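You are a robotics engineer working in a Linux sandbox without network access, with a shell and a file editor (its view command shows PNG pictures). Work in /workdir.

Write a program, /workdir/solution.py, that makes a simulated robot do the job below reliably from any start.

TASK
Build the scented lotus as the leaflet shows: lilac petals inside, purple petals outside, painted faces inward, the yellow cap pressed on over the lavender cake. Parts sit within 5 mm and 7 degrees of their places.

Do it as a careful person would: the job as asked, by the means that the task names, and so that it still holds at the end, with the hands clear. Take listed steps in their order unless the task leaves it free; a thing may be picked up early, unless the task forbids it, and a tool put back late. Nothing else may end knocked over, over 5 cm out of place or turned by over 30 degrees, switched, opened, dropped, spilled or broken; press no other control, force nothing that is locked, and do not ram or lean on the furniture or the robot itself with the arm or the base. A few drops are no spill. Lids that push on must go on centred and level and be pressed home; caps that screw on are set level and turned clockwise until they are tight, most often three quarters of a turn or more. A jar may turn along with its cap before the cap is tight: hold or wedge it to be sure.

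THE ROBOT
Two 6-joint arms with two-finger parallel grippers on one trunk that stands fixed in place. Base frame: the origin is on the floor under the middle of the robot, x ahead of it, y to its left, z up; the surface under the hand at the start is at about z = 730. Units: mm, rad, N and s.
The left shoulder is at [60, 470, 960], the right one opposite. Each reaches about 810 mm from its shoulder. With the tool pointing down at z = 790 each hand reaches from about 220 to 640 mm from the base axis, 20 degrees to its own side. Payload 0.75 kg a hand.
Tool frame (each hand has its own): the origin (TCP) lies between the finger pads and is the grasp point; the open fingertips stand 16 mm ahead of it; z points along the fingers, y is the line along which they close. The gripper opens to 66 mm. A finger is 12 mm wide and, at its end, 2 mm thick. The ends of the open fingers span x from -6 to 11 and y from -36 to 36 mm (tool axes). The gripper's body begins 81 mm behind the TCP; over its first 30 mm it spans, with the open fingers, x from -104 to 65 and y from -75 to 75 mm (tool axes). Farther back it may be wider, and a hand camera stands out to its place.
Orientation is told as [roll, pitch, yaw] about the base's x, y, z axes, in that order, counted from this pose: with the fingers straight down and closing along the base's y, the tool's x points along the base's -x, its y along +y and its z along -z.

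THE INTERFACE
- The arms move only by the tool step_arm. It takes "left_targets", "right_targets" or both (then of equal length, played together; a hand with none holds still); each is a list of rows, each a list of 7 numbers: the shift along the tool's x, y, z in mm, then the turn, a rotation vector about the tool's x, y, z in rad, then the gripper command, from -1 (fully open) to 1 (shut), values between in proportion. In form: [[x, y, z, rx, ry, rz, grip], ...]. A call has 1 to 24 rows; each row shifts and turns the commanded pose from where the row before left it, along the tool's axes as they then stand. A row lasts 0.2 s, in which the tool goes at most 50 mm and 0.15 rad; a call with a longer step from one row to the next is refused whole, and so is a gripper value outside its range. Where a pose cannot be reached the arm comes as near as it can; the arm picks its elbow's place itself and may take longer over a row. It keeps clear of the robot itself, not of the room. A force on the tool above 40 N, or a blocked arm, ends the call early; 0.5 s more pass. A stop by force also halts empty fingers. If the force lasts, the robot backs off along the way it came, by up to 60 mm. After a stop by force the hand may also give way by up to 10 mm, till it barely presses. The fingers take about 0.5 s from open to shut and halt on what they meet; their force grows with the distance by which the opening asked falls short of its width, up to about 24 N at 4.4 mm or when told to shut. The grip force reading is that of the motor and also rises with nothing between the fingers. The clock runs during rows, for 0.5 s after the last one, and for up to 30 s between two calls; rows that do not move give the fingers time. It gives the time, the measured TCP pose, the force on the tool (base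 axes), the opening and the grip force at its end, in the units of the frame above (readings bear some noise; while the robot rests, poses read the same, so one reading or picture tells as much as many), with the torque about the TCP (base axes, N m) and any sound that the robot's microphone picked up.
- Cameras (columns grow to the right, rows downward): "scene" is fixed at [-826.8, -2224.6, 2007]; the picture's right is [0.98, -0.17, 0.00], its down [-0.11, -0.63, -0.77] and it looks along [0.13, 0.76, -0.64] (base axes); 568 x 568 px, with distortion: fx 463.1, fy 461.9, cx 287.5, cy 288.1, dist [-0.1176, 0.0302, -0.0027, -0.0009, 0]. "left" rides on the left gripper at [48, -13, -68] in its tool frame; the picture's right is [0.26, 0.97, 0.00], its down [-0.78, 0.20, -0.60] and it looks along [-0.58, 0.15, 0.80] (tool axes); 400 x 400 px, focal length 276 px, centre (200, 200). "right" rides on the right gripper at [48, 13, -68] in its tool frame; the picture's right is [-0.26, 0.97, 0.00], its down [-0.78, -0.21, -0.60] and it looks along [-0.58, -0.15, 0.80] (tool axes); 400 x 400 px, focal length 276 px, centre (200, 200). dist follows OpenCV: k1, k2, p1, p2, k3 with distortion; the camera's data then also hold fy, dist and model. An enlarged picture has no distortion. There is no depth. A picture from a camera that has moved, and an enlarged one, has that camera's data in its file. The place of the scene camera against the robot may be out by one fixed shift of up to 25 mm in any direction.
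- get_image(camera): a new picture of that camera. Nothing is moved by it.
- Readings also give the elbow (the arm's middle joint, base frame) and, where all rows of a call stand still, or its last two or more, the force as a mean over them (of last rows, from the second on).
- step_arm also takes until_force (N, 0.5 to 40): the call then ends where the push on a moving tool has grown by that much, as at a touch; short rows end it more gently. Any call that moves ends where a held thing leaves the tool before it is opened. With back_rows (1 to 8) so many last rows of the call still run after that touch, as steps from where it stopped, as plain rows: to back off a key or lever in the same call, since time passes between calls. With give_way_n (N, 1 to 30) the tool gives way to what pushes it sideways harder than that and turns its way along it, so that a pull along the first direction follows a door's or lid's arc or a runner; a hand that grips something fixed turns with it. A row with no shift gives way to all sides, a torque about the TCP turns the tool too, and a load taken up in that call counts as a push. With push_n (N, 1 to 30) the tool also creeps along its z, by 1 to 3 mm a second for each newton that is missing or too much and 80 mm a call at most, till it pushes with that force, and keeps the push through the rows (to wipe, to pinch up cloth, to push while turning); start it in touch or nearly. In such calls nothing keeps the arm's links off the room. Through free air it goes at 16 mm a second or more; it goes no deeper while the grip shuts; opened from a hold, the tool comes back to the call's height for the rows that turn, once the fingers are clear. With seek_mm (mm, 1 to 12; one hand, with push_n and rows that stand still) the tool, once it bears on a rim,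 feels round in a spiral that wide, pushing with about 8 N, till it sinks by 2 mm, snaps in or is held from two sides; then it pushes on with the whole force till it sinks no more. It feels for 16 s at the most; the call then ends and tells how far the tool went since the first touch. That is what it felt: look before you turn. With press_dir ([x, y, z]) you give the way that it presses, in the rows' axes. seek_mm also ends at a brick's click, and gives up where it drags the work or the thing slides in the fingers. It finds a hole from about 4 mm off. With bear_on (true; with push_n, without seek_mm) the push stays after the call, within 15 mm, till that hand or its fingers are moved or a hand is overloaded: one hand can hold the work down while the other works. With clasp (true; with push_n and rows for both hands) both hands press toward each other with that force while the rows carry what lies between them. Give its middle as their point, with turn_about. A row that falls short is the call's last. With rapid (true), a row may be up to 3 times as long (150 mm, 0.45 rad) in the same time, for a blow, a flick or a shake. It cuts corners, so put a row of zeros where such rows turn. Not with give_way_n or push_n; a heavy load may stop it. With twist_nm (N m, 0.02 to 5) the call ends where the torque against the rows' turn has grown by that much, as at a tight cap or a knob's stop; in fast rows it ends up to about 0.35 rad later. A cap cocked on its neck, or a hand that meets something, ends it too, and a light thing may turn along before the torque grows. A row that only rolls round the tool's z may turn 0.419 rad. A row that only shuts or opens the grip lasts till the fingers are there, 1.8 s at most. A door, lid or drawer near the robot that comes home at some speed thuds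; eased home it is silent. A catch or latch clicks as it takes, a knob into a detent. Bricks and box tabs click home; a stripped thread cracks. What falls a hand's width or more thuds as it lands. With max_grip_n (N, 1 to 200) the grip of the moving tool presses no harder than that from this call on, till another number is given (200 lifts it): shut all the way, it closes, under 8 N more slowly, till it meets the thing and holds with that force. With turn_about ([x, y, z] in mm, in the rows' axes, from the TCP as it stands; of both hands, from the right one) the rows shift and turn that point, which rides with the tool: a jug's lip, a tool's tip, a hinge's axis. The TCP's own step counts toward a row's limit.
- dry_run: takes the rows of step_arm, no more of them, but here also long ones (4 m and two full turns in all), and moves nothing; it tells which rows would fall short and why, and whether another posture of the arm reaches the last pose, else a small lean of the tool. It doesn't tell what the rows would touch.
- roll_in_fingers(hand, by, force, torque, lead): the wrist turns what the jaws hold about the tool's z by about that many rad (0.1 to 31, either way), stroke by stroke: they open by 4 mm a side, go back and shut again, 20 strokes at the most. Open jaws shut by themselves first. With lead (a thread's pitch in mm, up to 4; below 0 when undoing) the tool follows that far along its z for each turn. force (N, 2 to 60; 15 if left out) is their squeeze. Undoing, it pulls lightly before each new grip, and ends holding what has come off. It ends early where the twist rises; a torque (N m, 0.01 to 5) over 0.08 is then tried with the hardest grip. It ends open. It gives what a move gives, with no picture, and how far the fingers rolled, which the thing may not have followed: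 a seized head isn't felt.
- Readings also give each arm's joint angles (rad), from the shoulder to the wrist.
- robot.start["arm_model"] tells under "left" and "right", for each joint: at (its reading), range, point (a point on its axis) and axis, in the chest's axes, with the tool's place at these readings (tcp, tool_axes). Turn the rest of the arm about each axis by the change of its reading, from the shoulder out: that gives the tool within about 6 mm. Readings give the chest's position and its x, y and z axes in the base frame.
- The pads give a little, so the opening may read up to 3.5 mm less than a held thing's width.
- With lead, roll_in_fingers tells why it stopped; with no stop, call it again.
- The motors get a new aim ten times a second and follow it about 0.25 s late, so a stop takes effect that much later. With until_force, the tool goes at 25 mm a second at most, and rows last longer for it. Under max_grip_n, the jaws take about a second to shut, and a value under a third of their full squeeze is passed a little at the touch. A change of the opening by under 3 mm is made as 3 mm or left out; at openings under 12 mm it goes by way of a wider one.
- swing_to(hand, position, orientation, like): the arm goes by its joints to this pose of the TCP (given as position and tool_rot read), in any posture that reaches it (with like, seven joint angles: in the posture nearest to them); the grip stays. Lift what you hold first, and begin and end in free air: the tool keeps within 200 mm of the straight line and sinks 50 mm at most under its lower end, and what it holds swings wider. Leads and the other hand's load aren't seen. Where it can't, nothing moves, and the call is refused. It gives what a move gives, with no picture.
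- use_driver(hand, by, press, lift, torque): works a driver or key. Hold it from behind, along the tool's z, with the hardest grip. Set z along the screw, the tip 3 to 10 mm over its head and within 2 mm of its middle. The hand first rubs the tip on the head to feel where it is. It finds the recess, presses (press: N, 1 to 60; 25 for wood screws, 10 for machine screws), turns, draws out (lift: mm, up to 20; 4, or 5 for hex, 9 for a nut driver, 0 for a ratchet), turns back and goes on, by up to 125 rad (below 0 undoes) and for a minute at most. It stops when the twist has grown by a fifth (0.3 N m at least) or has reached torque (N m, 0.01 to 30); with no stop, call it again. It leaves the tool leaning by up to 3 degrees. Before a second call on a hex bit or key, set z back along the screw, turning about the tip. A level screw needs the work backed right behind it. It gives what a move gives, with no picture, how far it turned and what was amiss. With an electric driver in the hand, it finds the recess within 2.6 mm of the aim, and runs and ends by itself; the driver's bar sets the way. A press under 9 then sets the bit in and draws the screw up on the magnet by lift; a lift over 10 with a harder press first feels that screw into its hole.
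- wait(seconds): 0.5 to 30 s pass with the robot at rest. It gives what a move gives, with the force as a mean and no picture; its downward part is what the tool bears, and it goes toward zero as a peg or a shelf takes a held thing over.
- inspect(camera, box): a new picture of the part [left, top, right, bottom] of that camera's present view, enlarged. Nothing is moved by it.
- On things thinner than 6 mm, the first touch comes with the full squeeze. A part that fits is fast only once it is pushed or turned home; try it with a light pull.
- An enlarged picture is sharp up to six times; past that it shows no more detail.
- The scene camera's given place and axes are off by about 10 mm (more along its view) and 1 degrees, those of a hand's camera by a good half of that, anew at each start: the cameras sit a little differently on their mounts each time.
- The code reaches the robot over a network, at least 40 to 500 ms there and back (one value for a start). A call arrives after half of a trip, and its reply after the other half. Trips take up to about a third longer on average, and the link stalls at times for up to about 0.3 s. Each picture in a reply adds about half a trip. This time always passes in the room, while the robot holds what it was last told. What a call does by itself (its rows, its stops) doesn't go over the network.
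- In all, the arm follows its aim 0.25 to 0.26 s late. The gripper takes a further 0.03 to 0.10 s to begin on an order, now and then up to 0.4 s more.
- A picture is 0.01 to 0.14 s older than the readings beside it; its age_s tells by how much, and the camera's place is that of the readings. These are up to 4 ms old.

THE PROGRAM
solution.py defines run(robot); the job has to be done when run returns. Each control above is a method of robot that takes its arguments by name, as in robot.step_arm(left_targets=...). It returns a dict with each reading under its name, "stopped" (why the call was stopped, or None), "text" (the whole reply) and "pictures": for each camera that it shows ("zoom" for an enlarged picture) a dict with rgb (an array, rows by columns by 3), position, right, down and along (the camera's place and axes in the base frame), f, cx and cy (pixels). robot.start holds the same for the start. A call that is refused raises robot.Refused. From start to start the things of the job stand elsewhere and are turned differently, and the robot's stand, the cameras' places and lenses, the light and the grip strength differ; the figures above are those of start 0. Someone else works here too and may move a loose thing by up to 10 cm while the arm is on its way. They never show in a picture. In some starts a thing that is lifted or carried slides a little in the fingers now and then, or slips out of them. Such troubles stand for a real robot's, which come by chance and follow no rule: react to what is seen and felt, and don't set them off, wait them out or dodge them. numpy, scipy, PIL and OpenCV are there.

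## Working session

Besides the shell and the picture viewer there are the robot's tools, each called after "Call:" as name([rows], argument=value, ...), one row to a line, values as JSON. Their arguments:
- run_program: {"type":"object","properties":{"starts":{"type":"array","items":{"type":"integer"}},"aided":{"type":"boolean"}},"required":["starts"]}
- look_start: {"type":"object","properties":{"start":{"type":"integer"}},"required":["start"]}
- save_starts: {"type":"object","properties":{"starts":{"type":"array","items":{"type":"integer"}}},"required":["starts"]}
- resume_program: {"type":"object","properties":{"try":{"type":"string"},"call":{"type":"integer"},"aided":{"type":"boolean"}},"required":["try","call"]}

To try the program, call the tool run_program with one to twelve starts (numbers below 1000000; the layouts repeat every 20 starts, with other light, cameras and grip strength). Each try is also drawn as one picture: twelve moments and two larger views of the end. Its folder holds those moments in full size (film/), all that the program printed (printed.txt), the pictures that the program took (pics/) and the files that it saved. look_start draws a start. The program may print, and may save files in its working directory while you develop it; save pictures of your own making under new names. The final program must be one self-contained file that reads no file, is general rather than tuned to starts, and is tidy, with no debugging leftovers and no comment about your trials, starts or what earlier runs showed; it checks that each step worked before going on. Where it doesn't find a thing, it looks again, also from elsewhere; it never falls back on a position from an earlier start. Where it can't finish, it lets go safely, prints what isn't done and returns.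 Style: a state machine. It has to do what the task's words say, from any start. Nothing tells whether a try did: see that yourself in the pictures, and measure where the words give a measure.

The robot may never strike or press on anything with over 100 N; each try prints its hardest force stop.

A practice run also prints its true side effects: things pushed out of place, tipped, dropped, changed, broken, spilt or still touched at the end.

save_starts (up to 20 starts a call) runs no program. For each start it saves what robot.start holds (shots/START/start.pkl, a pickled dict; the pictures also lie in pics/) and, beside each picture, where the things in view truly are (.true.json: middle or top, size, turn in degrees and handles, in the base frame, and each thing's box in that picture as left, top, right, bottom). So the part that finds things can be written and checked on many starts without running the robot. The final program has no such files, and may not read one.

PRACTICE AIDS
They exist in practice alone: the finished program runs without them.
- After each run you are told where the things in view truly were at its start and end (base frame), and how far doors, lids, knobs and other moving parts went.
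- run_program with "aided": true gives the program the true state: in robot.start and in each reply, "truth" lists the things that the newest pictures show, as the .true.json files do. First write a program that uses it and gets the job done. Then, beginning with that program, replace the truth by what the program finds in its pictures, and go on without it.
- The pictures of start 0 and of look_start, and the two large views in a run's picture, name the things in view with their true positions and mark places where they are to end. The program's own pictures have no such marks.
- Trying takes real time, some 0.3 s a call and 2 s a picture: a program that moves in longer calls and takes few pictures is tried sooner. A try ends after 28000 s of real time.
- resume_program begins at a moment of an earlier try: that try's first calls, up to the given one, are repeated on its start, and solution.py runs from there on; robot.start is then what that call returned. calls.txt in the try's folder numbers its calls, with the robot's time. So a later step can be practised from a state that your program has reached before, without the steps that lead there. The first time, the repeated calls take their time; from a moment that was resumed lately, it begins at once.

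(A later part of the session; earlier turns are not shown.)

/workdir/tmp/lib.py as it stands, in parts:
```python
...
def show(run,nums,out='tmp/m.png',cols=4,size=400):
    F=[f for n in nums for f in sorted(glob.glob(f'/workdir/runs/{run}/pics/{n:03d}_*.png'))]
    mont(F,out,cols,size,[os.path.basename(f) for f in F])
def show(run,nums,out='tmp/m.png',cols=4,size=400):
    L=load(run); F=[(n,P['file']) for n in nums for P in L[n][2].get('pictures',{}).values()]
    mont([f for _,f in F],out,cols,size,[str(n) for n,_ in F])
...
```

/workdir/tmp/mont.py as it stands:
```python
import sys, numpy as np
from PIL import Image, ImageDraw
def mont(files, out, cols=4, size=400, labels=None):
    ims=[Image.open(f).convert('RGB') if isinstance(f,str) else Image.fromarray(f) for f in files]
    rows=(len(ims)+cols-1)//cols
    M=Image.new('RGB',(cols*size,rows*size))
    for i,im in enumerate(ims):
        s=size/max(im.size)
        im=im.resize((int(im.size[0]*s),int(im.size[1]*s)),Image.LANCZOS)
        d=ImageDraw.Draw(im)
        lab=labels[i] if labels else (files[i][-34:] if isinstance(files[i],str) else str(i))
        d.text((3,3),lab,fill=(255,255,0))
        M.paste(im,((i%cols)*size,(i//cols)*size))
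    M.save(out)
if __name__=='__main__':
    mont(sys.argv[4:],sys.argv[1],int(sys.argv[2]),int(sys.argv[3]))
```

```bash
cd /workdir && cat src/h_plan.py src/x_dbg.py tmp/lib.py tmp/sum.py
```

```text
# ---------------------------------------------------------------- planning

LEAST_ROOM = 3.0


@dataclass(frozen=True)
class Handling:
    """How a kind of part is gripped and fitted. Heights count from the part's underside."""
    hold: float        # height of the finger pads on the part
    width: float       # its width there
    opening: float     # opening of the fingers on the way to it
    squeeze: float     # grip force
    travel: float      # how far it goes in after it meets its mouth
    push: float        # force that seats it


HANDLING = {
    CUP: Handling(18.5, 42.0, 60, 15, 10.6, 4),
    CAKE: Handling(26.0, 30.0, 48, 4, 20.0, 0),
    CAP: Handling(13.0, 47.0, 66, 20, 6.0, 28),
    LILAC: Handling(LILAC.length - 75, 4.0, 34, 200, 20.0, 8),
    PURPLE: Handling(PURPLE.length - 75, 4.0, 34, 200, 20.0, 8),
}
SEATS = {CUP: shift(0, 0, 24), CAKE: shift(0, 0, 30), CAP: shift(0, 0, 44)}


PETAL_SEATS = [socket @ shift(0, 0, -HANDLING[LILAC].travel) for socket in BASE.sockets]
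WIDE_OPEN = 66.0


def proper_seats(model):
    return [SEATS[model]] if model in SEATS else PETAL_SEATS[model is PURPLE::2]


@dataclass
class Grasp:
    """A way for an arm to hold a part, with the turns that leave the part looking the same when taken and when put."""
    arm: Arm
    grip: np.ndarray   # the tool's pose on the part
    width: float
    opening: float
    by_faces: bool = False
    take: np.ndarray = None
    put: np.ndarray = None
    cost: float = 0.0


@dataclass
class Goal:
    """Where a part is to go: a seat on the base, or with no base a place on the open board."""
    seat: np.ndarray
    base: np.ndarray = None

    @property
    def target(self):
        return self.seat if self.base is None else self.base @ self.seat


def grip_pose(height, yaw, lean):
    """The tool pointing down at a point on a part's axis, leaned about the line along which the fingers close."""
    return shift(0, 0, height) @ turn(Z, yaw) @ DOWN @ turn(Y, lean) @ shift(*-PAD)


def upright(pose):
    """The pose with its z axis set plumb, about a point 10 mm up the axis."""
    return about(apply(pose, 10 * Z), swing(pose[:3, 2], Z)) @ pose


def awkwardness(q):
    return 0.2 * abs(q[3]) + 0.05 * abs(q[5]) + 2 * max(0, 0.8 - q[2]) + 2 * max(0, 0.7 - q[4]) + \
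        3 * np.maximum(0, 0.15 - np.minimum(q - JOINT_MIN, JOINT_MAX - q)).sum()


def posture_cost(room, postures, ample=25.0, margin=0.0):
    """How awkward and how tight these joint angles are; infinite if any of them cannot be had."""
    if any(q is None or np.minimum(q - JOINT_MIN, JOINT_MAX - q).min() < margin for q in postures):
        return np.inf
    free = min(room(q) for q in postures)
    return np.inf if free < LEAST_ROOM else max(map(awkwardness, postures)) + 4 * max(0, 1 - free / ample) ** 2


def symmetries(model):
    """The turns after which a part looks the same."""
    spins = [turn(Z, rad(a)) for a in range(0, 360, 10 if model in SEATS else 360)]
    return spins + [about(model.middle, np.pi * Y) @ spin for spin in spins if model is CAKE]


def best_turn(arm, room, turns, pose, grip, ample):
    """The cheapest of a part's turns at which the arm can come down on it: (cost, turn)."""
    options = [(np.inf, None)]
    for spin in turns:
        tool = pose @ spin @ grip
        low = arm.joints_for(tool) if tool[2, 2] < -0.5 and abs(tool[2, 1]) < 0.6 else None
        if low is not None:
            postures = [low, arm.joints_for(lifted(tool, 32)), arm.joints_for(tool @ shift(0, 0, -45))]
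            cost = posture_cost(room, postures, ample, 0.04)
            options.append((cost + 1.5 * np.arccos(min(-tool[2, 2], 1)) ** 2 + 6 * tool[2, 1] ** 2, spin))
    return min(options, key=lambda option: option[0])


def side_grips(model, seating):
    """Grips across a part's width. Some can seat it; others serve to lay it down in a better way."""
    if model not in SEATS:
        leans = (50, 56, 62) if seating else (56, 70, 90, 110, 124)
        return [grip_pose(model.waist, yaw, rad(lean)) for yaw in (0, np.pi) for lean in (leans if seating else np.r_[leans, np.negative(leans)])]
    leans = (10, 20, 28, 36, 44, 52) if seating else (20, 36, 44, 52, 70, 90, 110, 120, 128, 136, 144)
    return [grip_pose(HANDLING[model].hold if seating else model.length / 2, 0, lean) for lean in rad(np.r_[0, leans, np.negative(leans)])]


def side_takes(cell, part, source, seating):
    """Ways to take a part across its width, best first."""
    model, takes, turns = part.model, [], symmetries(part.model)
    width, widest = (HANDLING[model].width, HANDLING[model].opening) if model in SEATS else (2 * model.half_width(model.waist), WIDE_OPEN)
    for arm, opening in product(cell.arms.values(), (widest, width + 8)):
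        room = arm.room([part], opening, alone=True)
        for grip in side_grips(model, seating):
            cost, spin = best_turn(arm, room, turns, source, grip, 25)
            if cost < np.inf:
                takes.append(Grasp(arm, grip, width, opening, take=spin, cost=cost + 1.5 * (opening < widest)))
    return sorted(takes, key=lambda g: g.cost)


def best_put(cell, part, takes, goal):
    """The best of these grasps for putting the part at the goal, or None."""
    best, nest = None, [part, "disc", *(other for other in cell.built() if other.model in SEATS)]
    turns = [spin for spin in symmetries(part.model) if spin[2, 2] > 0]
    for take in takes:
        if best and take.cost > best.cost:
            break
        room = take.arm.room([part] if goal.base is None else nest, take.width + 4, alone=True)
        cost, spin = best_turn(take.arm, room, turns, goal.target, take.grip, 25 if goal.base is None else 8)
        if take.cost + cost < (best.cost if best else np.inf):
            best = replace(take, put=spin, cost=take.cost + cost)
    return best


def free_spots(cell, part):
    """Places on the board, between the holders, with the most room round them."""
    hull = cv2.convexHull(np.float32([pose[:2, 3] for pose in [cell.base, *cell.holders]]))
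    spots = floor_grid(cell.base[:3, 3], (200, 400), 20.0).reshape(-1, 3)
    spots = spots[[cv2.pointPolygonTest(hull, tuple(spot[:2]), True) > -10 for spot in spots]]
    rooms = np.linalg.norm(spots[:, None, :2] - cell.obstacles([part])[:, :2], axis=2).min(1)
    return spots[peaks(spots, rooms, 45, 70, 6)]


def resting_poses(cell, part):
    """Poses in which a part can be left on the open board: upright first, then lying."""
    model, spots = part.model, free_spots(cell, part)
    height, rolls = (model.radius, [0]) if model in SEATS else (model.HALF_THICK, [0, np.pi])
    lying = [shift(*spot + height * Z) @ turn(Z, rad(a)) @ turn(Y, np.pi / 2) @ turn(Z, roll) @ shift(*-model.middle)
             for spot in spots for a in range(0, 360, 45) for roll in rolls]
    points = cell.obstacles([part])
    lying = [pose for pose in lying if np.linalg.norm(apply(pose, model.points)[:, None] - points, axis=2).min() > 20]
    return [shift(*spot) for spot in spots if model in SEATS] + lying


def plan_across(cell, part, source, goals):
    """A grasp across the part that takes it to one of the goals, else to a place from which one does: (grasp, goal)."""
    def onward(pose):
        takes = side_takes(cell, part, pose, True)
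        plans = [(best_put(cell, part, takes, goal), goal) for goal in goals]
        return min((plan for plan in plans if plan[0]), key=lambda plan: plan[0].cost, default=None)

    direct = onward(source)
    takes = [] if direct else side_takes(cell, part, source, False)
    for rest in resting_poses(cell, part) if takes else ():
        if np.linalg.norm(apply(rest, part.model.middle) - apply(source, part.model.middle)) < 25 and abs(rest[:3, 2] @ source[:3, 2]) > 0.95:
            continue
        grasp = best_put(cell, part, takes, Goal(rest))
        if grasp and onward(rest):
            return grasp, Goal(rest)
    return direct


def plan_by_faces(cell, part, goals):
    """The best way to draw a standing petal out by its faces and slide it into one of the goals: (grasp, goal)."""
    handling, plans = HANDLING[part.model], []
    source = cell.pose(part) if part.holder is None else upright(part.place)
    for arm in cell.arms.values():
        at_source, at_target = (arm.room([part], opening, alone=True) for opening in (handling.opening, 12))
        for yaw, lean in product(rad(np.array([90, -90])), rad(np.array([0, -6, -12, 5]))):
            grip = grip_pose(handling.hold, yaw, lean)
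            q = arm.joints_near(source @ grip, apply(source, 10 * Z))
            tilt = np.inf if q is None else np.linalg.norm(gap(source @ grip, cell.rig.tool(arm.hand, q))[3:])
            for goal in goals if tilt < rad(8) else ():
                cost = posture_cost(at_source, [q]) + 10 * tilt + 3 * abs(lean + 0.1)
                cost += posture_cost(at_target, [arm.joints_for(goal.target @ shift(0, 0, z) @ grip) for z in (0, 30, 85)])
                if cost < np.inf:
                    plans.append((Grasp(arm, grip, handling.width, handling.opening, True, cost=cost), goal))
    return min(plans, key=lambda plan: plan[0].cost, default=None)


def parking_goals(cell, part):
    """The empty outer sockets, either way round."""
    others = [other for other in cell.riders() if other is not part]
    return [Goal(seat @ turn(Z, way), cell.base) for seat in proper_seats(PURPLE) if not cell.is_taken(seat, others) for way in (0, np.pi)]


@dataclass
class Stroke:
    """A move of the base by an arm that holds one of the empty outer sockets: its legs are lists of base poses."""
    arm: Arm
    grip: np.ndarray
    legs: list
    cost: float


SOCKET_OPENING = 46.0
BASE_DRAG = 5.5


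def base_legs(start, socket, centre, angle, axle):
    """Turns the base like a trailer, which asks little twist of the fingers: pull, swing about the axle, push back."""
    first = direction(heading(start[:, 0]) + rad(36) * socket)
    last = rotation(Z * angle) @ first
    ways = np.array([first, last])
    wanted = centre - axle * last - (start[:3, 3] - axle * first)
    pull, push = np.clip(np.linalg.solve(ways @ ways.T + 0.01 * np.eye(2), ways @ wanted), -75, 75)
    pulled = shift(*pull * first) @ start
    swung = [about(pulled[:3, 3] - axle * first, Z * a) @ pulled for a in np.linspace(0, angle, 17)[1:]]

    def straight(pose, way):
        return [shift(*share * way) @ pose for share in np.linspace(0, 1, 7)[1:]]
    return [straight(start, pull * first), swung[:8], swung[8:], straight(swung[-1], push * last)]


def base_strokes(cell, sockets, centre, angle, axle):
    """Ways to turn the base by the angle, or by a part of it, and leave its middle at the centre; best first."""
    strokes = []
    for share in (1, 0.6, 0.35):
        for arm, socket in product(cell.arms.values(), sockets):
            sweeping = arm.room([*cell.riders(), "disc", *range(10)], SOCKET_OPENING, alone=True)
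            gripping = arm.room([socket], SOCKET_OPENING, alone=True)
            legs = base_legs(cell.base, socket, centre, np.clip(angle, -rad(85), rad(85)) * share, axle)
            miss = np.linalg.norm(legs[-1][-1][:3, 3] - centre)
            for yaw, lean in product((0, np.pi), rad(np.array([-30, -20, -10, 0, 10, 20]))):
                grip = BASE.sockets[socket] @ shift(0, 0, -11) @ turn(Y, lean) @ grip_pose(0, yaw, 0)
                cost = posture_cost(gripping, [arm.joints_for(cell.base @ grip @ shift(0, 0, -z)) for z in (0, 25, 50)], margin=0.06)
                if cost < np.inf:
                    tools = [pose @ grip for leg in legs for pose in leg[1::2]]
                    cost += posture_cost(sweeping, [arm.joints_for(tool) for tool in [*tools, tools[-1] @ shift(0, 0, -45)]], margin=0.06)
                if cost < np.inf:
                    strokes.append(Stroke(arm, grip, legs, cost + abs(lean) + miss / 10))
        if strokes:
            break
    return sorted(strokes, key=lambda s: s.cost)
import pickle as _pk, time as _tm
class Recorder:
    def __init__(s,r): s.r=r; s.start=r.start; s.Refused=r.Refused; s.log=[('start',{},s.strip(r.start))]
    def strip(s,x):
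        x=dict(x)
        if 'pictures' in x: x['pictures']={k:{a:b for a,b in v.items() if a!='rgb'} for k,v in x['pictures'].items()}
        return x
    def __getattr__(s,n):
        def f(**k):
            try: x=getattr(s.r,n)(**k)
            except s.Refused as e: s.log.append((n,k,{'refused':str(e)})); raise
            s.log.append((n,k,s.strip(x))); return x
        return f
np.set_printoptions(precision=1,suppress=True,linewidth=200)
LINES=[]; SNAP={}; G={}
def _f(x):
    if isinstance(x,(float,np.floating)): return f'{x:.2f}'
    if isinstance(x,tuple): return '('+' '.join(map(_f,x))+')'
    return str(x)
def log(*a):
    rec,job=G['rec'],G['job']; n=len(rec.log)-1
    if a[0]=='STATE':
        keep={k:v for k,v in job.__dict__.items() if k!='shots'}; r=job.cell.robot; rd=job.cell.reading; job.cell.robot=None; job.cell.reading=rec.strip(rd)
        SNAP[n,a[1]]=_pk.dumps(_plain(keep)); job.cell.robot=r; job.cell.reading=rd
        a=('==',a[1],job.part.model.name if job.part else '',f"t={job.cell.reading['time']:.0f}")
    LINES.append(f'{n} '+' '.join(map(_f,a)))
_MODELS={m.name:m for m in (CUP,CAKE,CAP,LILAC,PURPLE)}; _MODELS.update(Base=BASE,Holder=HOLDER)
def _plain(x,memo=None):
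    memo={} if memo is None else memo
    if isinstance(x,(Petal,Round)): return ('@model',x.name)
    if x is BASE or x is HOLDER: return ('@model',type(x).__name__)
    if isinstance(x,Counter): return x
    if isinstance(x,dict): return {_plain(k,memo):_plain(v,memo) for k,v in x.items()}
    if isinstance(x,(list,tuple)): return type(x)(_plain(v,memo) for v in x)
    if type(x).__name__ in ('Cell','Arm','Rig','Part','Grasp','Stroke','Goal'):
        if id(x) in memo: return ('@ref',memo[id(x)])
        k=memo[id(x)]=len(memo); return ('@obj',type(x).__name__,k,_plain(x.__dict__,memo))
    return x
def _alive(x,memo):
    if isinstance(x,tuple) and x and isinstance(x[0],str):
        if x[0]=='@model': return _MODELS[x[1]]
        if x[0]=='@ref': return memo[x[1]]
        if x[0]=='@obj':
            o=memo[x[2]]=object.__new__(globals()[x[1]]); o.__dict__.update(_alive(x[3],memo)); return o
    if isinstance(x,Counter): return x
    if isinstance(x,dict): return {_alive(k,memo):_alive(v,memo) for k,v in x.items()}
    if isinstance(x,(list,tuple)): return type(x)(_alive(v,memo) for v in x)
    return x
PULL=False; RESUME=None
MOVES=[]
_follow=Arm.follow
def _logged(a,path,*x,**k):
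    q0,c0,s0=a.q,a.command,a.strain; _follow(a,path,*x,**k)
    MOVES.append(dict(n=len(G['rec'].log)-1,hand=a.hand,q0=q0,c0=c0,s0=s0,path=np.array(path),c1=a.command,q1=a.q,s1=a.strain,state=list(SNAP)[-1][1],trim=a.trim.copy(),load=a.load is not None))
Arm.follow=_logged
def run(robot):
    rec=Recorder(robot); job=Job(rec); G.update(rec=rec,job=job)
    try:
        if RESUME:
            import base64,zlib
            job.__dict__.update(_alive(_pk.loads(zlib.decompress(base64.b64decode(RESUME[1]))),{})); job.cell.robot=rec; job.shots=[]
            job.calibrate=getattr(job,RESUME[0])
        job.run()
    except Exception:
        import traceback; traceback.print_exc(); LINES.append(traceback.format_exc())
    finally:
        _pk.dump(rec.log,open('log.pkl','wb')); _pk.dump(MOVES,open('moves.pkl','wb')); _pk.dump(SNAP,open('snap.pkl','wb')); open('trace.txt','w').write('\n'.join(LINES)+'\n')
        print('last:',LINES[-1][-200:],'built',len(job.cell.built()))
import pickle,sys,glob,json,os
sys.path.insert(0,'/workdir/tmp')
from mont import mont
for n in sorted(glob.glob('/workdir/src/[a-w]_*.py')): exec(compile(open(n).read(),n,'exec'))
np.set_printoptions(precision=2,suppress=True,linewidth=200)
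def load(run):
    L=pickle.load(open(f'/workdir/runs/{run}/log.pkl','rb'))
    F=sorted([f for f in glob.glob(f'/workdir/runs/{run}/pics/*.png') if not os.path.basename(f).startswith('000_')],key=lambda f:int(os.path.basename(f).split('_')[0])); k=0
    for i,(n,a,r) in enumerate(L):
        for cam,P in r.get('pictures',{}).items():
            if i==0: P['file']=f'/workdir/runs/{run}/pics/000_{cam}.png'
            elif k<len(F): P['file']=F[k]; k+=1
    return L
def pic(run,L,i,cam=None):
    P=L[i][2]['pictures']; cam=cam or list(P)[0]; P=dict(P[cam])
    P['rgb']=cv2.imread(P['file'])[...,::-1].copy(); return P
def draw(view,items,z=2,gain=1.3):
    im=cv2.resize(np.clip(view.rgb*gain,0,255).astype(np.uint8),None,fx=z,fy=z,interpolation=cv2.INTER_CUBIC)
    for k,(model,pose) in enumerate(items):
        P=apply(pose,model if isinstance(model,np.ndarray) else model.edges(apply(inverse(pose),view.eye))[:,:3])
        for u in (view.project(P)+.5)*z-.5:
            if abs(u).max()<5000: cv2.circle(im,tuple((u*16).astype(int)),20,[(255,0,0),(0,255,255),(255,255,0)][k%3],-1,cv2.LINE_AA,4)
    return im
class FakeRobot:
    class Refused(Exception): pass
    def __init__(s,start): s.start=start
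def truths(s):
    out={}
    for f in glob.glob(f'/workdir/shots/{s}/pics/*.true.json'):
        d=json.load(open(f)); d=d if isinstance(d,list) else d.get('things',d)
        for x in d: out[(x['name'],tuple(x.get('centre',x.get('top',()))))]=x
    return list(out.values())
def reading_at(L,i):
    while 'left_position' not in L[i][2]: i-=1
    return L[i][2]
def cell_at(L,rig,i):
    c=Cell(FakeRobot(reading_at(L,i))); c.rig.__dict__.update(rig); return c
def idx(L,num):
    return [i for i,(n,a,r) in enumerate(L) if i and any(int(os.path.basename(P['file']).split('_')[0])==num for P in r.get('pictures',{}).values())][0]
def view_at(run,L,rig,i):
    c=cell_at(L,rig,i); a=c.arms[L[i][1]['camera']]; return a,a.view(pic(run,L,i))
def p6(T): return np.r_[T[:3,3],rotation_vector(T[:3,:3])*57.3]
def texts(run,a,b):
    L=load(run); base={'stopped','text','time','pictures','chest position','chest axes','taken','truth'}
    for i in range(a,min(b,len(L))):
        r=L[i][2]; x={k:v for k,v in r.items() if k not in base and not k.startswith(('left','right')) and 'times;' not in k}
        extra=[l for l in r.get('text','').split('\n') if not l.startswith(('left','right','time','chest','taken')) and 'nlarged' not in l]
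        if x or r.get('stopped') or extra: print(i,L[i][0],r.get('stopped'),x,extra)
def show(run,nums,out='tmp/m.png',cols=4,size=400):
    F=[f for n in nums for f in sorted(glob.glob(f'/workdir/runs/{run}/pics/{n:03d}_*.png'))]
    mont(F,out,cols,size,[os.path.basename(f) for f in F])
def show(run,nums,out='tmp/m.png',cols=4,size=400):
    L=load(run); F=[(n,P['file']) for n in nums for P in L[n][2].get('pictures',{}).values()]
    mont([f for _,f in F],out,cols,size,[str(n) for n,_ in F])
exec(open('/workdir/src/x_dbg.py').read().split('PULL=False')[0].replace('def log(','def _log(').replace('precision=1','precision=2'))
def log(*a):
    if VERB: print(*map(_f,a))
VERB=False
def job_at(run,i,L=None):
    S=pickle.load(open(f'/workdir/runs/{run}/snap.pkl','rb')); k=[k for k in S if k[0]<i][-1]
    j=object.__new__(Job); j.__dict__.update(_alive(pickle.loads(S[k]),{})); j.cell.reading=reading_at(L or load(run),i); return j
def job_view(run,L,j,i): return j.cell.arms[L[i][1]['camera']].view(pic(run,L,i))
def survey_views(run):
    L=load(run); S=pickle.load(open(f'/workdir/runs/{run}/snap.pkl','rb')); K=list(S); b=K[2][0] if len(K)>2 else len(L)-1
    j=job_at(run,K[1][0]+1,L); vs=[]
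    for i in range(1,b+1):
        if L[i][0]=='get_image': j.cell.reading=reading_at(L,i); vs.append(job_view(run,L,j,i))
    T={}
    for i in range(b+1):
        for t in L[i][2].get('truth',[]): T[t['name'],tuple(np.round(np.array(t['centre'])/8))]=t
    return j,vs,list(T.values())
import re,sys,glob
for d in sorted(glob.glob(f'/workdir/runs/{sys.argv[1]}_*')):
    L=open(d+'/trace.txt').read().split('\n'); out=[]; cur=''
    for l in L:
        m=re.match(r'(\d+) == (\w+) (.*) t=',l)
        if m:
            cur=m.group(3).split(' ')[-1 if 'petal' not in l else 0][:4]
            if m.group(2) in('back_off','put_away','make_room','find_base','look_near','set_down','give_up'): out.append(f'{m.group(1)}:{m.group(2)[:4]}:{cur}')
        if 'SETBACK' in l: out.append(l.split(' ')[0]+':['+('DROP' if 'left the tool' in l else ' '.join(l.split(' ')[2:])[:46])+']'+cur)
        if 'Traceback' in l: out.append('CRASH')
    print(d.split('_start')[1],len(L),' '.join(out)[:int(sys.argv[2]) if len(sys.argv)>2 else 700])
```

Call:
run_program(starts=[122,123,126,130,134])

```text
start 122: the program ran to its end; ended at 1710 s after 729 calls; force stops 0; side effects: none; picture: runs/024_start122/film.png
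truly, at the start (base frame, mm): scent cup middle [506.0, 282.0, 752.0], turned 91.0 degrees; lavender cake middle [584.0, 333.0, 754.0], turned -136.0 degrees; lilac petal middle [358.0, 305.0, 810.0], turned -90.0 degrees; lilac petal middle [418.0, 342.0, 810.0], turned -90.0 degrees; lilac petal middle [478.0, 379.0, 810.0], turned -90.0 degrees; lilac petal middle [538.0, 416.0, 810.0], turned -90.0 degrees; lilac petal middle [598.0, 453.0, 810.0], turned -90.0 degrees; purple petal middle [351.0, -145.0, 825.0], turned -90.0 degrees; purple petal middle [411.0, -182.0, 825.0], turned -90.0 degrees; purple petal middle [471.0, -219.0, 825.0], turned -90.0 degrees; purple petal middle [531.0, -256.0, 825.0], turned -90.0 degrees; purple petal middle [591.0, -293.0, 825.0], turned -90.0 degrees; flower heart cap middle [472.0, -75.0, 754.0], turned 153.0 degrees; grey craft board middle [480.0, 80.0, 744.0], turned -90.0 degrees; lotus base middle [515.0, 80.0, 764.0], turned -90.0 degrees
truly, at the end (base frame, mm): scent cup middle [516.0, 79.0, 776.0], turned -78.0 degrees; lilac petal middle [471.0, 111.0, 833.0], turned 54.0 degrees; lilac petal middle [479.0, 52.0, 828.0], turned 126.0 degrees; lilac petal middle [533.0, 36.0, 827.0], turned -162.0 degrees; lilac petal middle [571.0, 79.0, 833.0], turned -90.0 degrees; lilac petal middle [533.0, 131.0, 833.0], turned -18.0 degrees; purple petal middle [402.0, 79.0, 835.0], turned 90.0 degrees; purple petal middle [481.0, 187.0, 835.0], turned 18.0 degrees; purple petal middle [609.0, 144.0, 836.0], turned -55.0 degrees; purple petal middle [608.0, 12.0, 835.0], turned -126.0 degrees; purple petal middle [481.0, -29.0, 835.0], turned 162.0 degrees; flower heart cap middle [516.0, 79.0, 798.0], turned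 -127.0 degrees
The lotus is built.
last: 728 == stop purple petal t=1704 built 13

start 123: the program ran to its end; ended at 1216 s after 555 calls; force stops 0; side effects: none; picture: runs/024_start123/film.png
truly, at the start (base frame, mm): scent cup middle [288.0, 85.0, 752.0], turned 139.0 degrees; lavender cake middle [363.0, 182.0, 754.0], turned 166.0 degrees; lilac petal middle [308.0, 255.0, 810.0], turned -90.0 degrees; lilac petal middle [368.0, 292.0, 810.0], turned -90.0 degrees; lilac petal middle [428.0, 329.0, 810.0], turned -90.0 degrees; lilac petal middle [488.0, 366.0, 810.0], turned -90.0 degrees; lilac petal middle [548.0, 403.0, 810.0], turned -90.0 degrees; purple petal middle [301.0, -195.0, 825.0], turned -90.0 degrees; purple petal middle [361.0, -232.0, 825.0], turned -90.0 degrees; purple petal middle [421.0, -269.0, 825.0], turned -90.0 degrees; purple petal middle [481.0, -306.0, 825.0], turned -90.0 degrees; purple petal middle [541.0, -343.0, 825.0], turned -90.0 degrees; flower heart cap middle [575.0, -206.0, 754.0], turned -27.0 degrees; lotus base middle [465.0, 30.0, 764.0], turned -90.0 degrees; grey craft board middle [430.0, 30.0, 744.0], turned -90.0 degrees
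truly, at the end (base frame, mm): scent cup middle [464.0, 32.0, 776.0], turned 92.0 degrees; lilac petal middle [421.0, -2.0, 833.0], turned 127.0 degrees; lilac petal middle [481.0, -21.0, 833.0], turned -161.0 degrees; lilac petal middle [519.0, 32.0, 833.0], turned -89.0 degrees; lilac petal middle [480.0, 84.0, 833.0], turned -17.0 degrees; lilac petal middle [370.0, 34.0, 809.0], turned 83.0 degrees; purple petal middle [298.0, -195.0, 825.0], turned -90.0 degrees; purple petal middle [358.0, -232.0, 825.0], turned -90.0 degrees; purple petal middle [418.0, -269.0, 825.0], turned -90.0 degrees; purple petal middle [478.0, -306.0, 825.0], turned -90.0 degrees; purple petal middle [538.0, -343.0, 825.0], turned -90.0 degrees; flower heart cap middle [464.0, 32.0, 798.0], turned 98.0 degrees
Setback: the lilac petal is not in its socket None
Not done, not built in: lilac petal, purple petal, purple petal, purple petal, purple petal, purple petal
last: 554 == stop lilac petal t=1209 built 7

start 126: the program ran to its end; ended at 1518 s after 845 calls; force stops 0; side effects: none; picture: runs/024_start126/film.png
truly, at the start (base frame, mm): scent cup middle [518.0, 260.0, 752.0], turned -35.0 degrees; lavender cake middle [654.0, 215.0, 754.0], turned -48.0 degrees; lilac petal middle [408.0, 255.0, 810.0], turned -90.0 degrees; lilac petal middle [468.0, 292.0, 810.0], turned -90.0 degrees; lilac petal middle [528.0, 329.0, 810.0], turned -90.0 degrees; lilac petal middle [588.0, 366.0, 810.0], turned -90.0 degrees; lilac petal middle [648.0, 403.0, 810.0], turned -90.0 degrees; purple petal middle [401.0, -195.0, 825.0], turned -90.0 degrees; purple petal middle [461.0, -232.0, 825.0], turned -90.0 degrees; purple petal middle [521.0, -269.0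, 825.0], turned -90.0 degrees; purple petal middle [581.0, -306.0, 825.0], turned -90.0 degrees; purple petal middle [641.0, -343.0, 825.0], turned -90.0 degrees; flower heart cap middle [562.0, 186.0, 754.0], turned -30.0 degrees; grey craft board middle [530.0, 30.0, 744.0], turned -90.0 degrees; lotus base middle [565.0, 30.0, 764.0], turned -90.0 degrees
truly, at the end (base frame, mm): scent cup middle [568.0, 25.0, 776.0], turned 153.0 degrees; lilac petal middle [530.0, 49.0, 828.0], turned 54.0 degrees; lilac petal middle [524.0, -8.0, 833.0], turned 126.0 degrees; lilac petal middle [585.0, -18.0, 827.0], turned -162.0 degrees; lilac petal middle [623.0, 24.0, 833.0], turned -90.0 degrees; lilac petal middle [586.0, 76.0, 833.0], turned -18.0 degrees; purple petal middle [454.0, 25.0, 835.0], turned 90.0 degrees; purple petal middle [533.0, 133.0, 835.0], turned 18.0 degrees; purple petal middle [662.0, 88.0, 836.0], turned -56.0 degrees; purple petal middle [660.0, -43.0, 835.0], turned -126.0 degrees; purple petal middle [533.0, -84.0, 835.0], turned 162.0 degrees; flower heart cap middle [568.0, 25.0, 798.0], turned 11.0 degrees
Setback: the lilac petal does not sit home None
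The lotus is built.
last: 843 == stop purple petal t=1510 built 13

start 130: the program ran to its end; ended at 1529 s after 689 calls; force stops 0; side effects: none; picture: runs/024_start130/film.png
truly, at the start (base frame, mm): scent cup middle [351.0, 226.0, 752.0], turned -20.0 degrees; lavender cake middle [317.0, 29.0, 754.0], turned -36.0 degrees; lilac petal middle [308.0, 255.0, 810.0], turned -90.0 degrees; lilac petal middle [368.0, 292.0, 810.0], turned -90.0 degrees; lilac petal middle [428.0, 329.0, 810.0], turned -90.0 degrees; lilac petal middle [488.0, 366.0, 810.0], turned -90.0 degrees; lilac petal middle [548.0, 403.0, 810.0], turned -90.0 degrees; purple petal middle [301.0, -195.0, 825.0], turned -90.0 degrees; purple petal middle [361.0, -232.0, 825.0], turned -90.0 degrees; purple petal middle [421.0, -269.0, 825.0], turned -90.0 degrees; purple petal middle [481.0, -306.0, 825.0], turned -90.0 degrees; purple petal middle [541.0, -343.0, 825.0], turned -90.0 degrees; flower heart cap middle [563.0, -154.0, 754.0], turned -44.0 degrees; lotus base middle [465.0, 30.0, 764.0], turned -90.0 degrees; grey craft board middle [430.0, 30.0, 744.0], turned -90.0 degrees
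truly, at the end (base frame, mm): scent cup middle [466.0, 28.0, 776.0], turned -134.0 degrees; lilac petal middle [421.0, 60.0, 833.0], turned 54.0 degrees; lilac petal middle [421.0, -4.0, 833.0], turned 126.0 degrees; lilac petal middle [480.0, -16.0, 827.0], turned -162.0 degrees; lilac petal middle [520.0, 28.0, 833.0], turned -90.0 degrees; lilac petal middle [482.0, 80.0, 833.0], turned -18.0 degrees; purple petal middle [352.0, 28.0, 835.0], turned 90.0 degrees; purple petal middle [430.0, 136.0, 835.0], turned 18.0 degrees; purple petal middle [558.0, 94.0, 836.0], turned -54.0 degrees; purple petal middle [558.0, -39.0, 835.0], turned -126.0 degrees; purple petal middle [431.0, -80.0, 835.0], turned 162.0 degrees; flower heart cap middle [466.0, 28.0, 798.0], turned -12.0 degrees
The lotus is built.
last: 688 == stop purple petal t=1522 built 13

start 134: the program ran to its end; ended at 1849 s after 956 calls; force stops 0; side effects: none; picture: runs/024_start134/film.png
truly, at the start (base frame, mm): scent cup middle [525.0, 261.0, 752.0], turned 78.0 degrees; lavender cake middle [730.0, 375.0, 745.0], turned 96.0 degrees; lilac petal middle [408.0, 255.0, 810.0], turned -90.0 degrees; lilac petal middle [468.0, 292.0, 810.0], turned -90.0 degrees; lilac petal middle [528.0, 329.0, 810.0], turned -90.0 degrees; lilac petal middle [588.0, 366.0, 810.0], turned -90.0 degrees; lilac petal middle [648.0, 403.0, 810.0], turned -90.0 degrees; purple petal middle [401.0, -195.0, 825.0], turned -90.0 degrees; purple petal middle [461.0, -232.0, 825.0], turned -90.0 degrees; purple petal middle [521.0, -269.0, 825.0], turned -90.0 degrees; purple petal middle [581.0, -306.0, 825.0], turned -90.0 degrees; purple petal middle [641.0, -343.0, 825.0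], turned -90.0 degrees; flower heart cap middle [589.0, -140.0, 754.0], turned -51.0 degrees; grey craft board middle [530.0, 30.0, 744.0], turned -90.0 degrees; lotus base middle [565.0, 30.0, 764.0], turned -90.0 degrees
truly, at the end (base frame, mm): scent cup middle [564.0, 27.0, 776.0], turned -157.0 degrees; lilac petal middle [527.0, 54.0, 828.0], turned 53.0 degrees; lilac petal middle [519.0, -4.0, 833.0], turned 125.0 degrees; lilac petal middle [580.0, -25.0, 833.0], turned -163.0 degrees; lilac petal middle [618.0, 27.0, 833.0], turned -91.0 degrees; lilac petal middle [582.0, 79.0, 833.0], turned -19.0 degrees; purple petal middle [530.0, 136.0, 835.0], turned 17.0 degrees; purple petal middle [656.0, 93.0, 835.0], turned -55.0 degrees; purple petal middle [655.0, -40.0, 835.0], turned -127.0 degrees; purple petal middle [528.0, -80.0, 835.0], turned 161.0 degrees; purple petal middle [450.0, 29.0, 835.0], turned 89.0 degrees; flower heart cap middle [564.0, 27.0, 798.0], turned -72.0 degrees
Not done, not built in: purple petal
last: 953 == stop purple petal t=1836 built 12
```

```bash
cd /workdir && python3 tmp/sum.py 024 1200; grep -n "seated\|pressed\|lower\|==" runs/024_start130/trace.txt | grep -A3 -B8 "pressed" | sed -n 1,10p >/dev/null; awk '$1>=180 && $1<=420' runs/024_start130/trace.txt | grep -v "leg\|stroke" | cut -c1-170 | head -230
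```

```text
122 612 149:back:cap 239:back:lila 297:back:lila 501:back:purp
123 408 273:back:lila 388:back:lila 397:back:lila 405:back:lila 413:back:lila 415:put_:lila 446:[the lilac petal is not in its socket]lila 448:look:lila 554:give:lila
126 763 176:back:lila 184:back:lila 211:[the lilac petal does not sit home]lila 236:back:lila 244:back:lila 246:put_:lila 295:back:lila 411:back:lila 426:back:lila 800:back:purp
130 621 273:back:lila 282:back:lila 289:back:lila 437:back:purp 450:back:purp
134 951 93:make:cake 114:back:lila 121:back:lila 164:set_:cake 311:back:lila 708:back:purp 722:back:purp 729:back:purp 740:back:purp 742:put_:purp 755:back:purp 763:back:purp 770:back:purp 781:back:purp 783:put_:purp 799:back:purp 812:back:purp 821:back:purp 836:back:purp 838:put_:purp 852:give:purp 852:put_:purp 875:back:purp 890:back:purp 899:back:purp 918:back:purp 920:put_:purp 933:back:purp
183 base 0.73 1464 [-0.6  1.2  0.3 -0.1  0.1  0. ]
183 seated lilac petal 0.79 242 [ 0.1 -0.1  2.3  0.3  4.  -0.2]
183 == choose lilac petal t=388
183 == turn_base lilac petal t=388
188 base 0.73 567 [-0.7 -0.5 -2.   0.   0.2  0.2]
198 base 0.74 557 [ 1.2  0.3 -0.3 -0.   0.1  0.1]
198 base now [ -3.1   2.9   0.    0.    0.  -71. ]
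198 == choose lilac petal t=422
198 == plan lilac petal t=422
198 grasp left [ 0.   0.1 -1. ] 0.81 34 [432.3  51.  769.8]
198 == approach lilac petal t=422
203 loose 0.81 183 [ 1.7 -1.3  0.5 -0.3  0.7 -3.2] [374.9 287.7 810.5]
203 == take lilac petal t=436
207 grip 2.80 27.00
208 == carry lilac petal t=449
210 == post_lookout lilac petal t=460
213 lookout True [ 0.5 -0.7  0.5] -0.89
213 == align lilac petal t=469
215 base 0.73 657 [ 2.7 -2.  -0.2 -0.   0.  -0.1]
216 base 0.75 605 [-3.   0.4 -1.  -0.   0.5  0.2]
216 held 0.77 147 [-0.4 -3.6  0.2  3.1  0.8  0.5]
216 held final 0.71 361 [-1.4  3.4 -1.5 -2.6 -1.  -0.3]
216 offset [ 5.1  1.4 35.4] [-0.4 -0.7 -0. ]
216 == enter lilac petal t=469
217 lower 24.50 0.00 [-1.9 -2.6 24.7] [ 6.1 -2.   1.7] 2.80 None
219 mouth [ 0.1  0.2 24.1]
220 lower 12.00 0.00 [ 1.1 -0.4 10.9] [0.7 0.  2.4] 2.80 None
220 == press lilac petal t=478
221 lower -2 0 [-0.6  0.1 -0.1] [12.3 -2.9  5.9] 2.80 None
222 lower -2 4 [-0.9 -0.7 -0.6] [-4.2  0.5 14.1] 3.10 None
223 lower -2 8 [-0.8  0.4 -0.2] [ 0.2 -1.1 17.1] 3.10 None
225 base 0.75 518 [-0.6 -0.3 -0.8  0.  -0.  -0.2]
226 base 0.75 617 [-2.4 -0.5 -1.9 -0.1  0.6  0.4]
226 held 0.76 63 [ 0.2 -0.6  0.4  0.4  0.2  0.3]
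226 held final 0.70 152 [ 0.3 -0.9  0.3  0.9  0.1  0.7]
226 pressed [ 0.2 -0.5 -0.4] [-0.9  0.5 57. ]
226 == release lilac petal t=483
229 == choose lilac petal t=491
229 == check lilac petal t=491
236 base 0.71 1390 [-1.4  1.3 -0.4  0.   0.1  0. ]
236 seated lilac petal 0.80 226 [-0.5 -0.1 -0.6 -0.   3.  -0.4]
236 == choose lilac petal t=507
236 == turn_base lilac petal t=507
240 base 0.73 562 [-1.5 -0.2 -2.  -0.   0.3  0.4]
250 base 0.73 552 [ 1.5 -0.7 -0.5  0.1  0.   0.4]
250 base now [  -5.3    2.8    0.    -0.    -0.  -142.6]
250 == choose lilac petal t=540
250 == plan lilac petal t=540
250 grasp left [ 0.   0.1 -1. ] 0.76 34 [430.   50.6 769.8]
250 == approach lilac petal t=540
255 loose 0.82 154 [ 0.6 -2.7  0.2 -0.8  2.5  0.1] [436.2 324.4 811.2]
255 == take lilac petal t=553
258 grip 2.80 26.90
259 == carry lilac petal t=564
261 == post_lookout lilac petal t=575
264 lookout True [ 0.5 -0.7  0.5] -0.89
264 == align lilac petal t=584
266 base 0.76 632 [ 1.6 -2.1 -0.2  0.1  0.  -0.2]
267 base 0.75 592 [-2.5  0.  -1.6 -0.1  0.6  0.3]
267 held 0.77 149 [-0.1 -3.9  2.4  3.4  0.6  0.6]
267 held again 0.78 150 [ 0.3 -5.1  3.   3.6  0.7  0.6]
267 held final 0.48 390 [ 0.4 -1.1  0.6  1.1  0.1  1.1]
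267 offset [10.6  1.6 30.8] [-3.7 -3.   1.7]
268 == align lilac petal t=592
270 base 0.73 666 [-0.5  0.4 -0.6  0.2  0.1 -0. ]
271 base 0.76 602 [-1.4 -0.5 -1.6 -0.1  0.5  0.3]
271 held 0.74 151 [ 0.7 -0.7 -0.7  0.3  0.4  0.2]
271 held final 0.51 392 [-0.1  0.   0.  -0.2 -0.3  0.6]
271 offset [-1.4  0.5 38. ] [-0.2  0.3  0.5]
271 == enter lilac petal t=592
272 lower 24.50 0.00 [ 0.3  0.8 24.9] [-1.5 -0.1  1.9] 2.80 None
272 mouth [ 0.3  0.8 24.9]
273 lower 12.00 0.00 [-1.1  0.5 17.1] [ 3.3 -0.8 11.2] 3.10 None
273 == back_off lilac petal t=598
275 == align lilac petal t=601
277 base 0.73 665 [ 0.5  0.6 -1.1  0.2  0.1  0.1]
278 base 0.75 609 [-1.7 -1.5 -1.7 -0.2  0.5  0.3]
278 held 0.75 151 [ 0.1 -0.6  0.2  0.2  0.2  0.2]
278 held final 0.51 390 [-0.2  0.7 -0.1 -0.5 -0.4  1. ]
278 offset [ 0.7  1.6 36.7] [-0.   0.4  1.3]
278 == enter lilac petal t=601
279 lower 24.50 0.00 [-2.7  0.9 26.2] [ 5.5 -1.   2.5] 2.80 None
281 mouth [-0.6  0.8 23.9]
282 lower 12.00 0.00 [-2.6  0.5 18.1] [ 2.6 -0.4 11.6] 3.10 None
282 == back_off lilac petal t=610
284 == align lilac petal t=614
286 base 0.72 658 [ 0.6 -0.3 -0.4  0.  -0.1 -0. ]
287 base 0.75 621 [-2.4 -1.3 -1.7 -0.2  0.5  0.3]
287 held 0.73 151 [ 0.8 -0.7  0.   0.2  0.6 -0.5]
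287 held final 0.55 384 [-0.6  1.3 -0.4 -0.8 -0.1 -2.3]
287 offset [-1.9 -1.4 36.9] [ 0.1  0.  -3.2]
287 == enter lilac petal t=614
288 lower 24.50 0.00 [-0.5 -0.1 24.1] [-1.7  0.6  2.5] 2.80 None
288 mouth [-0.5 -0.1 24.1]
289 lower 12.00 0.00 [-1.8  0.2 17.3] [ 5.6 -1.1 11.9] 3.10 None
289 == back_off lilac petal t=620
291 == align lilac petal t=624
293 base 0.73 651 [-0.4  0.4 -1.3  0.2  0.1  0.1]
294 base 0.75 617 [-1.9 -0.9 -1.1 -0.1  0.5  0.2]
294 held 0.76 151 [ 0.1 -0.9  0.2  0.7  0.2  0.9]
294 held final 0.54 385 [-0.1  0.3 -0.1 -0.4 -0.1  0.1]
294 offset [ 3.3 -1.8 35.3] [-0.9 -0.1  1.2]
294 == enter lilac petal t=624
295 lower 24.50 0.00 [ 1.4 -0.4 23.3] [ 2.8 -0.4  1.9] 2.80 None
297 mouth [-4.4 -0.4 26.9]
298 lower 12.00 0.00 [-1.9 -0.  12. ] [-2.5  1.   1.8] 2.80 None
298 == press lilac petal t=633
299 lower -2 0 [-1.7 -0.8  0.1] [ 0.5 -1.2  3.4] 3.10 None
300 lower -2 4 [-2.1 -3.4 -2.5] [-3.6  0.5  4.1] 3.10 None
301 lower -2 8 [-2.5 -2.9 -2.6] [-13.5   0.8  -2.5] 3.10 None
303 base 0.77 484 [ 0.5 -0.6 -0.5 -0.  -0.  -0.1]
304 base 0.75 611 [-2.6 -0.3 -1.5 -0.1  0.6  0.3]
304 held 0.76 61 [ 0.4  0.4 -0.  -0.4 -0.   0.8]
304 held final 0.57 143 [-0.8  0.4 -0.9 -0.7 -0.6  0.1]
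304 pressed [-2.5 -2.7 -2.2] [ 1.4 -0.1 57. ]
304 == release lilac petal t=638
307 == choose lilac petal t=646
307 == check lilac petal t=646
314 base 0.72 1296 [-1.4  0.5  0.5 -0.1  0.1 -0.1]
314 seated lilac petal 0.70 216 [-0.8  0.4 -2.1  1.5  3.5 -2.3]
314 == choose lilac petal t=661
314 == turn_base lilac petal t=661
318 base 0.72 505 [-1.6  0.4 -1.6  0.   0.1  0.4]
328 base 0.72 493 [1.1 0.7 0.5 0.1 0.  0.1]
328 base now [ -5.1   4.7   0.    0.    0.  144.8]
328 == choose lilac petal t=694
328 == plan lilac petal t=694
328 grasp left [ 0.   0.1 -1. ] 0.91 34 [430.4  52.9 769.8]
328 == approach lilac petal t=694
333 loose 0.83 136 [-1.8 -3.8 -0.5 -1.5  4.  -1. ] [496.8 361.2 811. ]
333 == take lilac petal t=708
336 grip 2.80 26.60
337 == carry lilac petal t=719
339 == post_lookout lilac petal t=730
342 lookout True [ 0.4 -0.6  0.7] -0.80
342 == align lilac petal t=740
344 base 0.72 601 [ 1.4 -2.8 -0.4  0.1  0.  -0.2]
345 base 0.72 487 [-2.2  0.5 -1.1 -0.1  0.5  0.3]
345 held 0.79 140 [ 2.  -2.4  0.1  1.9  1.   0.2]
345 held final 0.71 369 [-0.9  2.2 -1.5 -1.4 -0.6 -0.1]
345 offset [ 5.2 -1.3 35.8] [-0.9 -0.3 -0.1]
345 == enter lilac petal t=740
346 lower 24.50 0.00 [ 0.2 -0.3 24.2] [ 8.8 -1.3  3.2] 2.80 None
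346 mouth [ 0.2 -0.3 24.2]
347 lower 12.00 0.00 [ 0.1 -1.2 11.9] [-1.7  1.   2.6] 2.80 None
347 == press lilac petal t=746
348 lower -2 0 [-1.2 -0.7  0.5] [ 8.3 -2.6  6.8] 2.80 None
349 lower -2 4 [-1.8 -0.8  0.5] [ 7.1 -1.8 10.8] 2.80 None
350 lower -2 8 [-1.7 -0.6  0.4] [-2.  -0.1 15.8] 2.80 None
352 base 0.74 452 [ 1.2  0.2 -0.4  0.  -0.1  0.1]
353 base 0.72 471 [-1.9 -0.  -1.  -0.   0.4  0.1]
353 held 0.79 62 [ 0.4 -0.2  0.1  0.1  0.4  0. ]
353 held final 0.69 148 [ 0.1 -0.6  0.5  0.7  0.   0.4]
353 pressed [-0.  -0.3  0. ] [-0.6  0.6 57. ]
353 == release lilac petal t=750
356 == choose lilac petal t=759
356 == check lilac petal t=759
363 base 0.73 1302 [-2.1  1.2 -0.4 -0.1  0.2 -0. ]
363 seated lilac petal 0.80 226 [-0.4 -0.3 -0.9 -0.2  2.7 -0.2]
363 == choose lilac petal t=774
363 == turn_base lilac petal t=774
367 base 0.73 419 [-1.3 -0.1 -2.   0.1  0.3  0.4]
377 base 0.72 405 [ 0.4  0.3  0.4  0.1  0.  -0.2]
377 base now [-4.5  3.2  0.   0.   0.  72.5]
377 == choose lilac petal t=808
377 == plan lilac petal t=808
377 grasp left [ 0.   0.1 -1. ] 0.39 34 [431.1  51.5 769.8]
377 == approach lilac petal t=808
382 loose 0.82 141 [-1.5 -1.6 -0.5 -0.7  4.3 -1.6] [557.8 398.5 810.9]
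382 == take lilac petal t=821
385 grip 2.80 26.40
386 == carry lilac petal t=833
388 == post_lookout lilac petal t=845
391 lookout True [ 0.4 -0.6  0.7] -0.80
391 == align lilac petal t=855
393 base 0.71 554 [ 2.2 -3.1 -0.9  0.1  0.  -0.5]
394 base 0.72 386 [-2.   0.2 -0.8 -0.   0.5  0.4]
394 held 0.81 139 [ 1.6 -2.1 -1.4  1.7  0.8  0.7]
394 held final 0.73 365 [-0.8  1.9 -1.3 -1.4 -0.5 -0.3]
394 offset [ 7.6 -0.4 36.9] [-0.7 -0.4  0.2]
394 == enter lilac petal t=855
395 lower 24.50 0.00 [ 1.  -0.2 24.7] [ 9.9 -2.2  2.8] 2.80 None
395 mouth [ 1.  -0.2 24.7]
396 lower 12.00 0.00 [ 0.9  0.  10.8] [ 7.6 -0.8  2.9] 2.80 None
396 == press lilac petal t=861
397 lower -2 0 [-1.8  0.2  1.3] [12.2 -2.5  7. ] 2.80 None
398 lower -2 4 [-1.7 -0.2  0.8] [ 0.2  0.5 15.2] 3.10 None
399 lower -2 8 [-1.2  0.2  1.3] [ 0.3  0.6 13.9] 2.80 None
401 base 0.71 448 [ 0.3 -0.1 -0.3  0.   0.   0.1]
402 base 0.70 355 [-1.4 -0.5 -1.  -0.1  0.5  0.2]
402 held 0.79 59 [ 0.4 -0.3  0.2  0.2  0.4  0. ]
402 held final 0.69 145 [ 0.1 -0.6  0.5  0.6 -0.   0.7]
402 pressed [ 0.1 -0.1 -0.1] [-0.7  0.4 57. ]
402 == release lilac petal t=866
405 == choose lilac petal t=875
405 == check lilac petal t=875
412 base 0.70 1185 [-0.6  0.8  0.6 -0.1  0.1  0. ]
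412 seated lilac petal 0.81 236 [ 0.   0.2  1.   0.   3.3 -0.1]
412 == choose lilac petal t=891
412 == plan purple petal t=891
412 grasp right [ 0.  -0.1 -1. ] 2.32 34 [443.  -35.9 769.8]
412 == approach purple petal t=891
417 loose 0.81 190 [ 1.5  6.5 -1.9  2.8 -2.7  2.2] [ 298.6 -199.1  824.6]
417 == take purple petal t=905
420 grip 2.80 27.40
```

View /workdir/runs/024_start122/film.png

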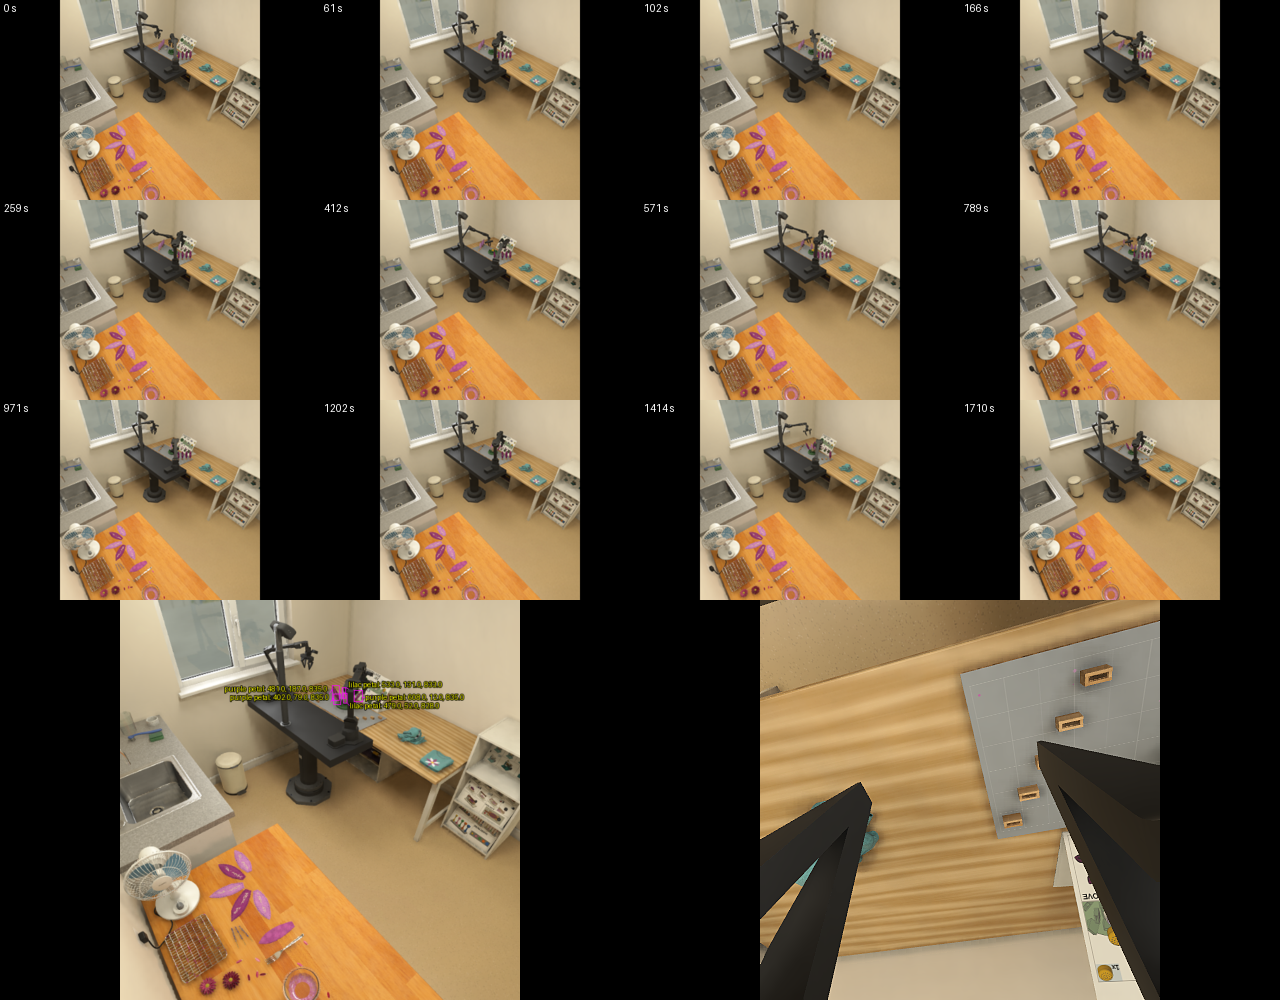

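```bash
cd /workdir && cat > tmp/v.py <<'E'
exec(open('tmp/lib.py').read())
show('024_start130',[214,215,216,265,266,267,235,236,302,303,304,313,314,254,255],cols=4,size=400)
E
python3 tmp/v.py
```

```text
(no output)
```

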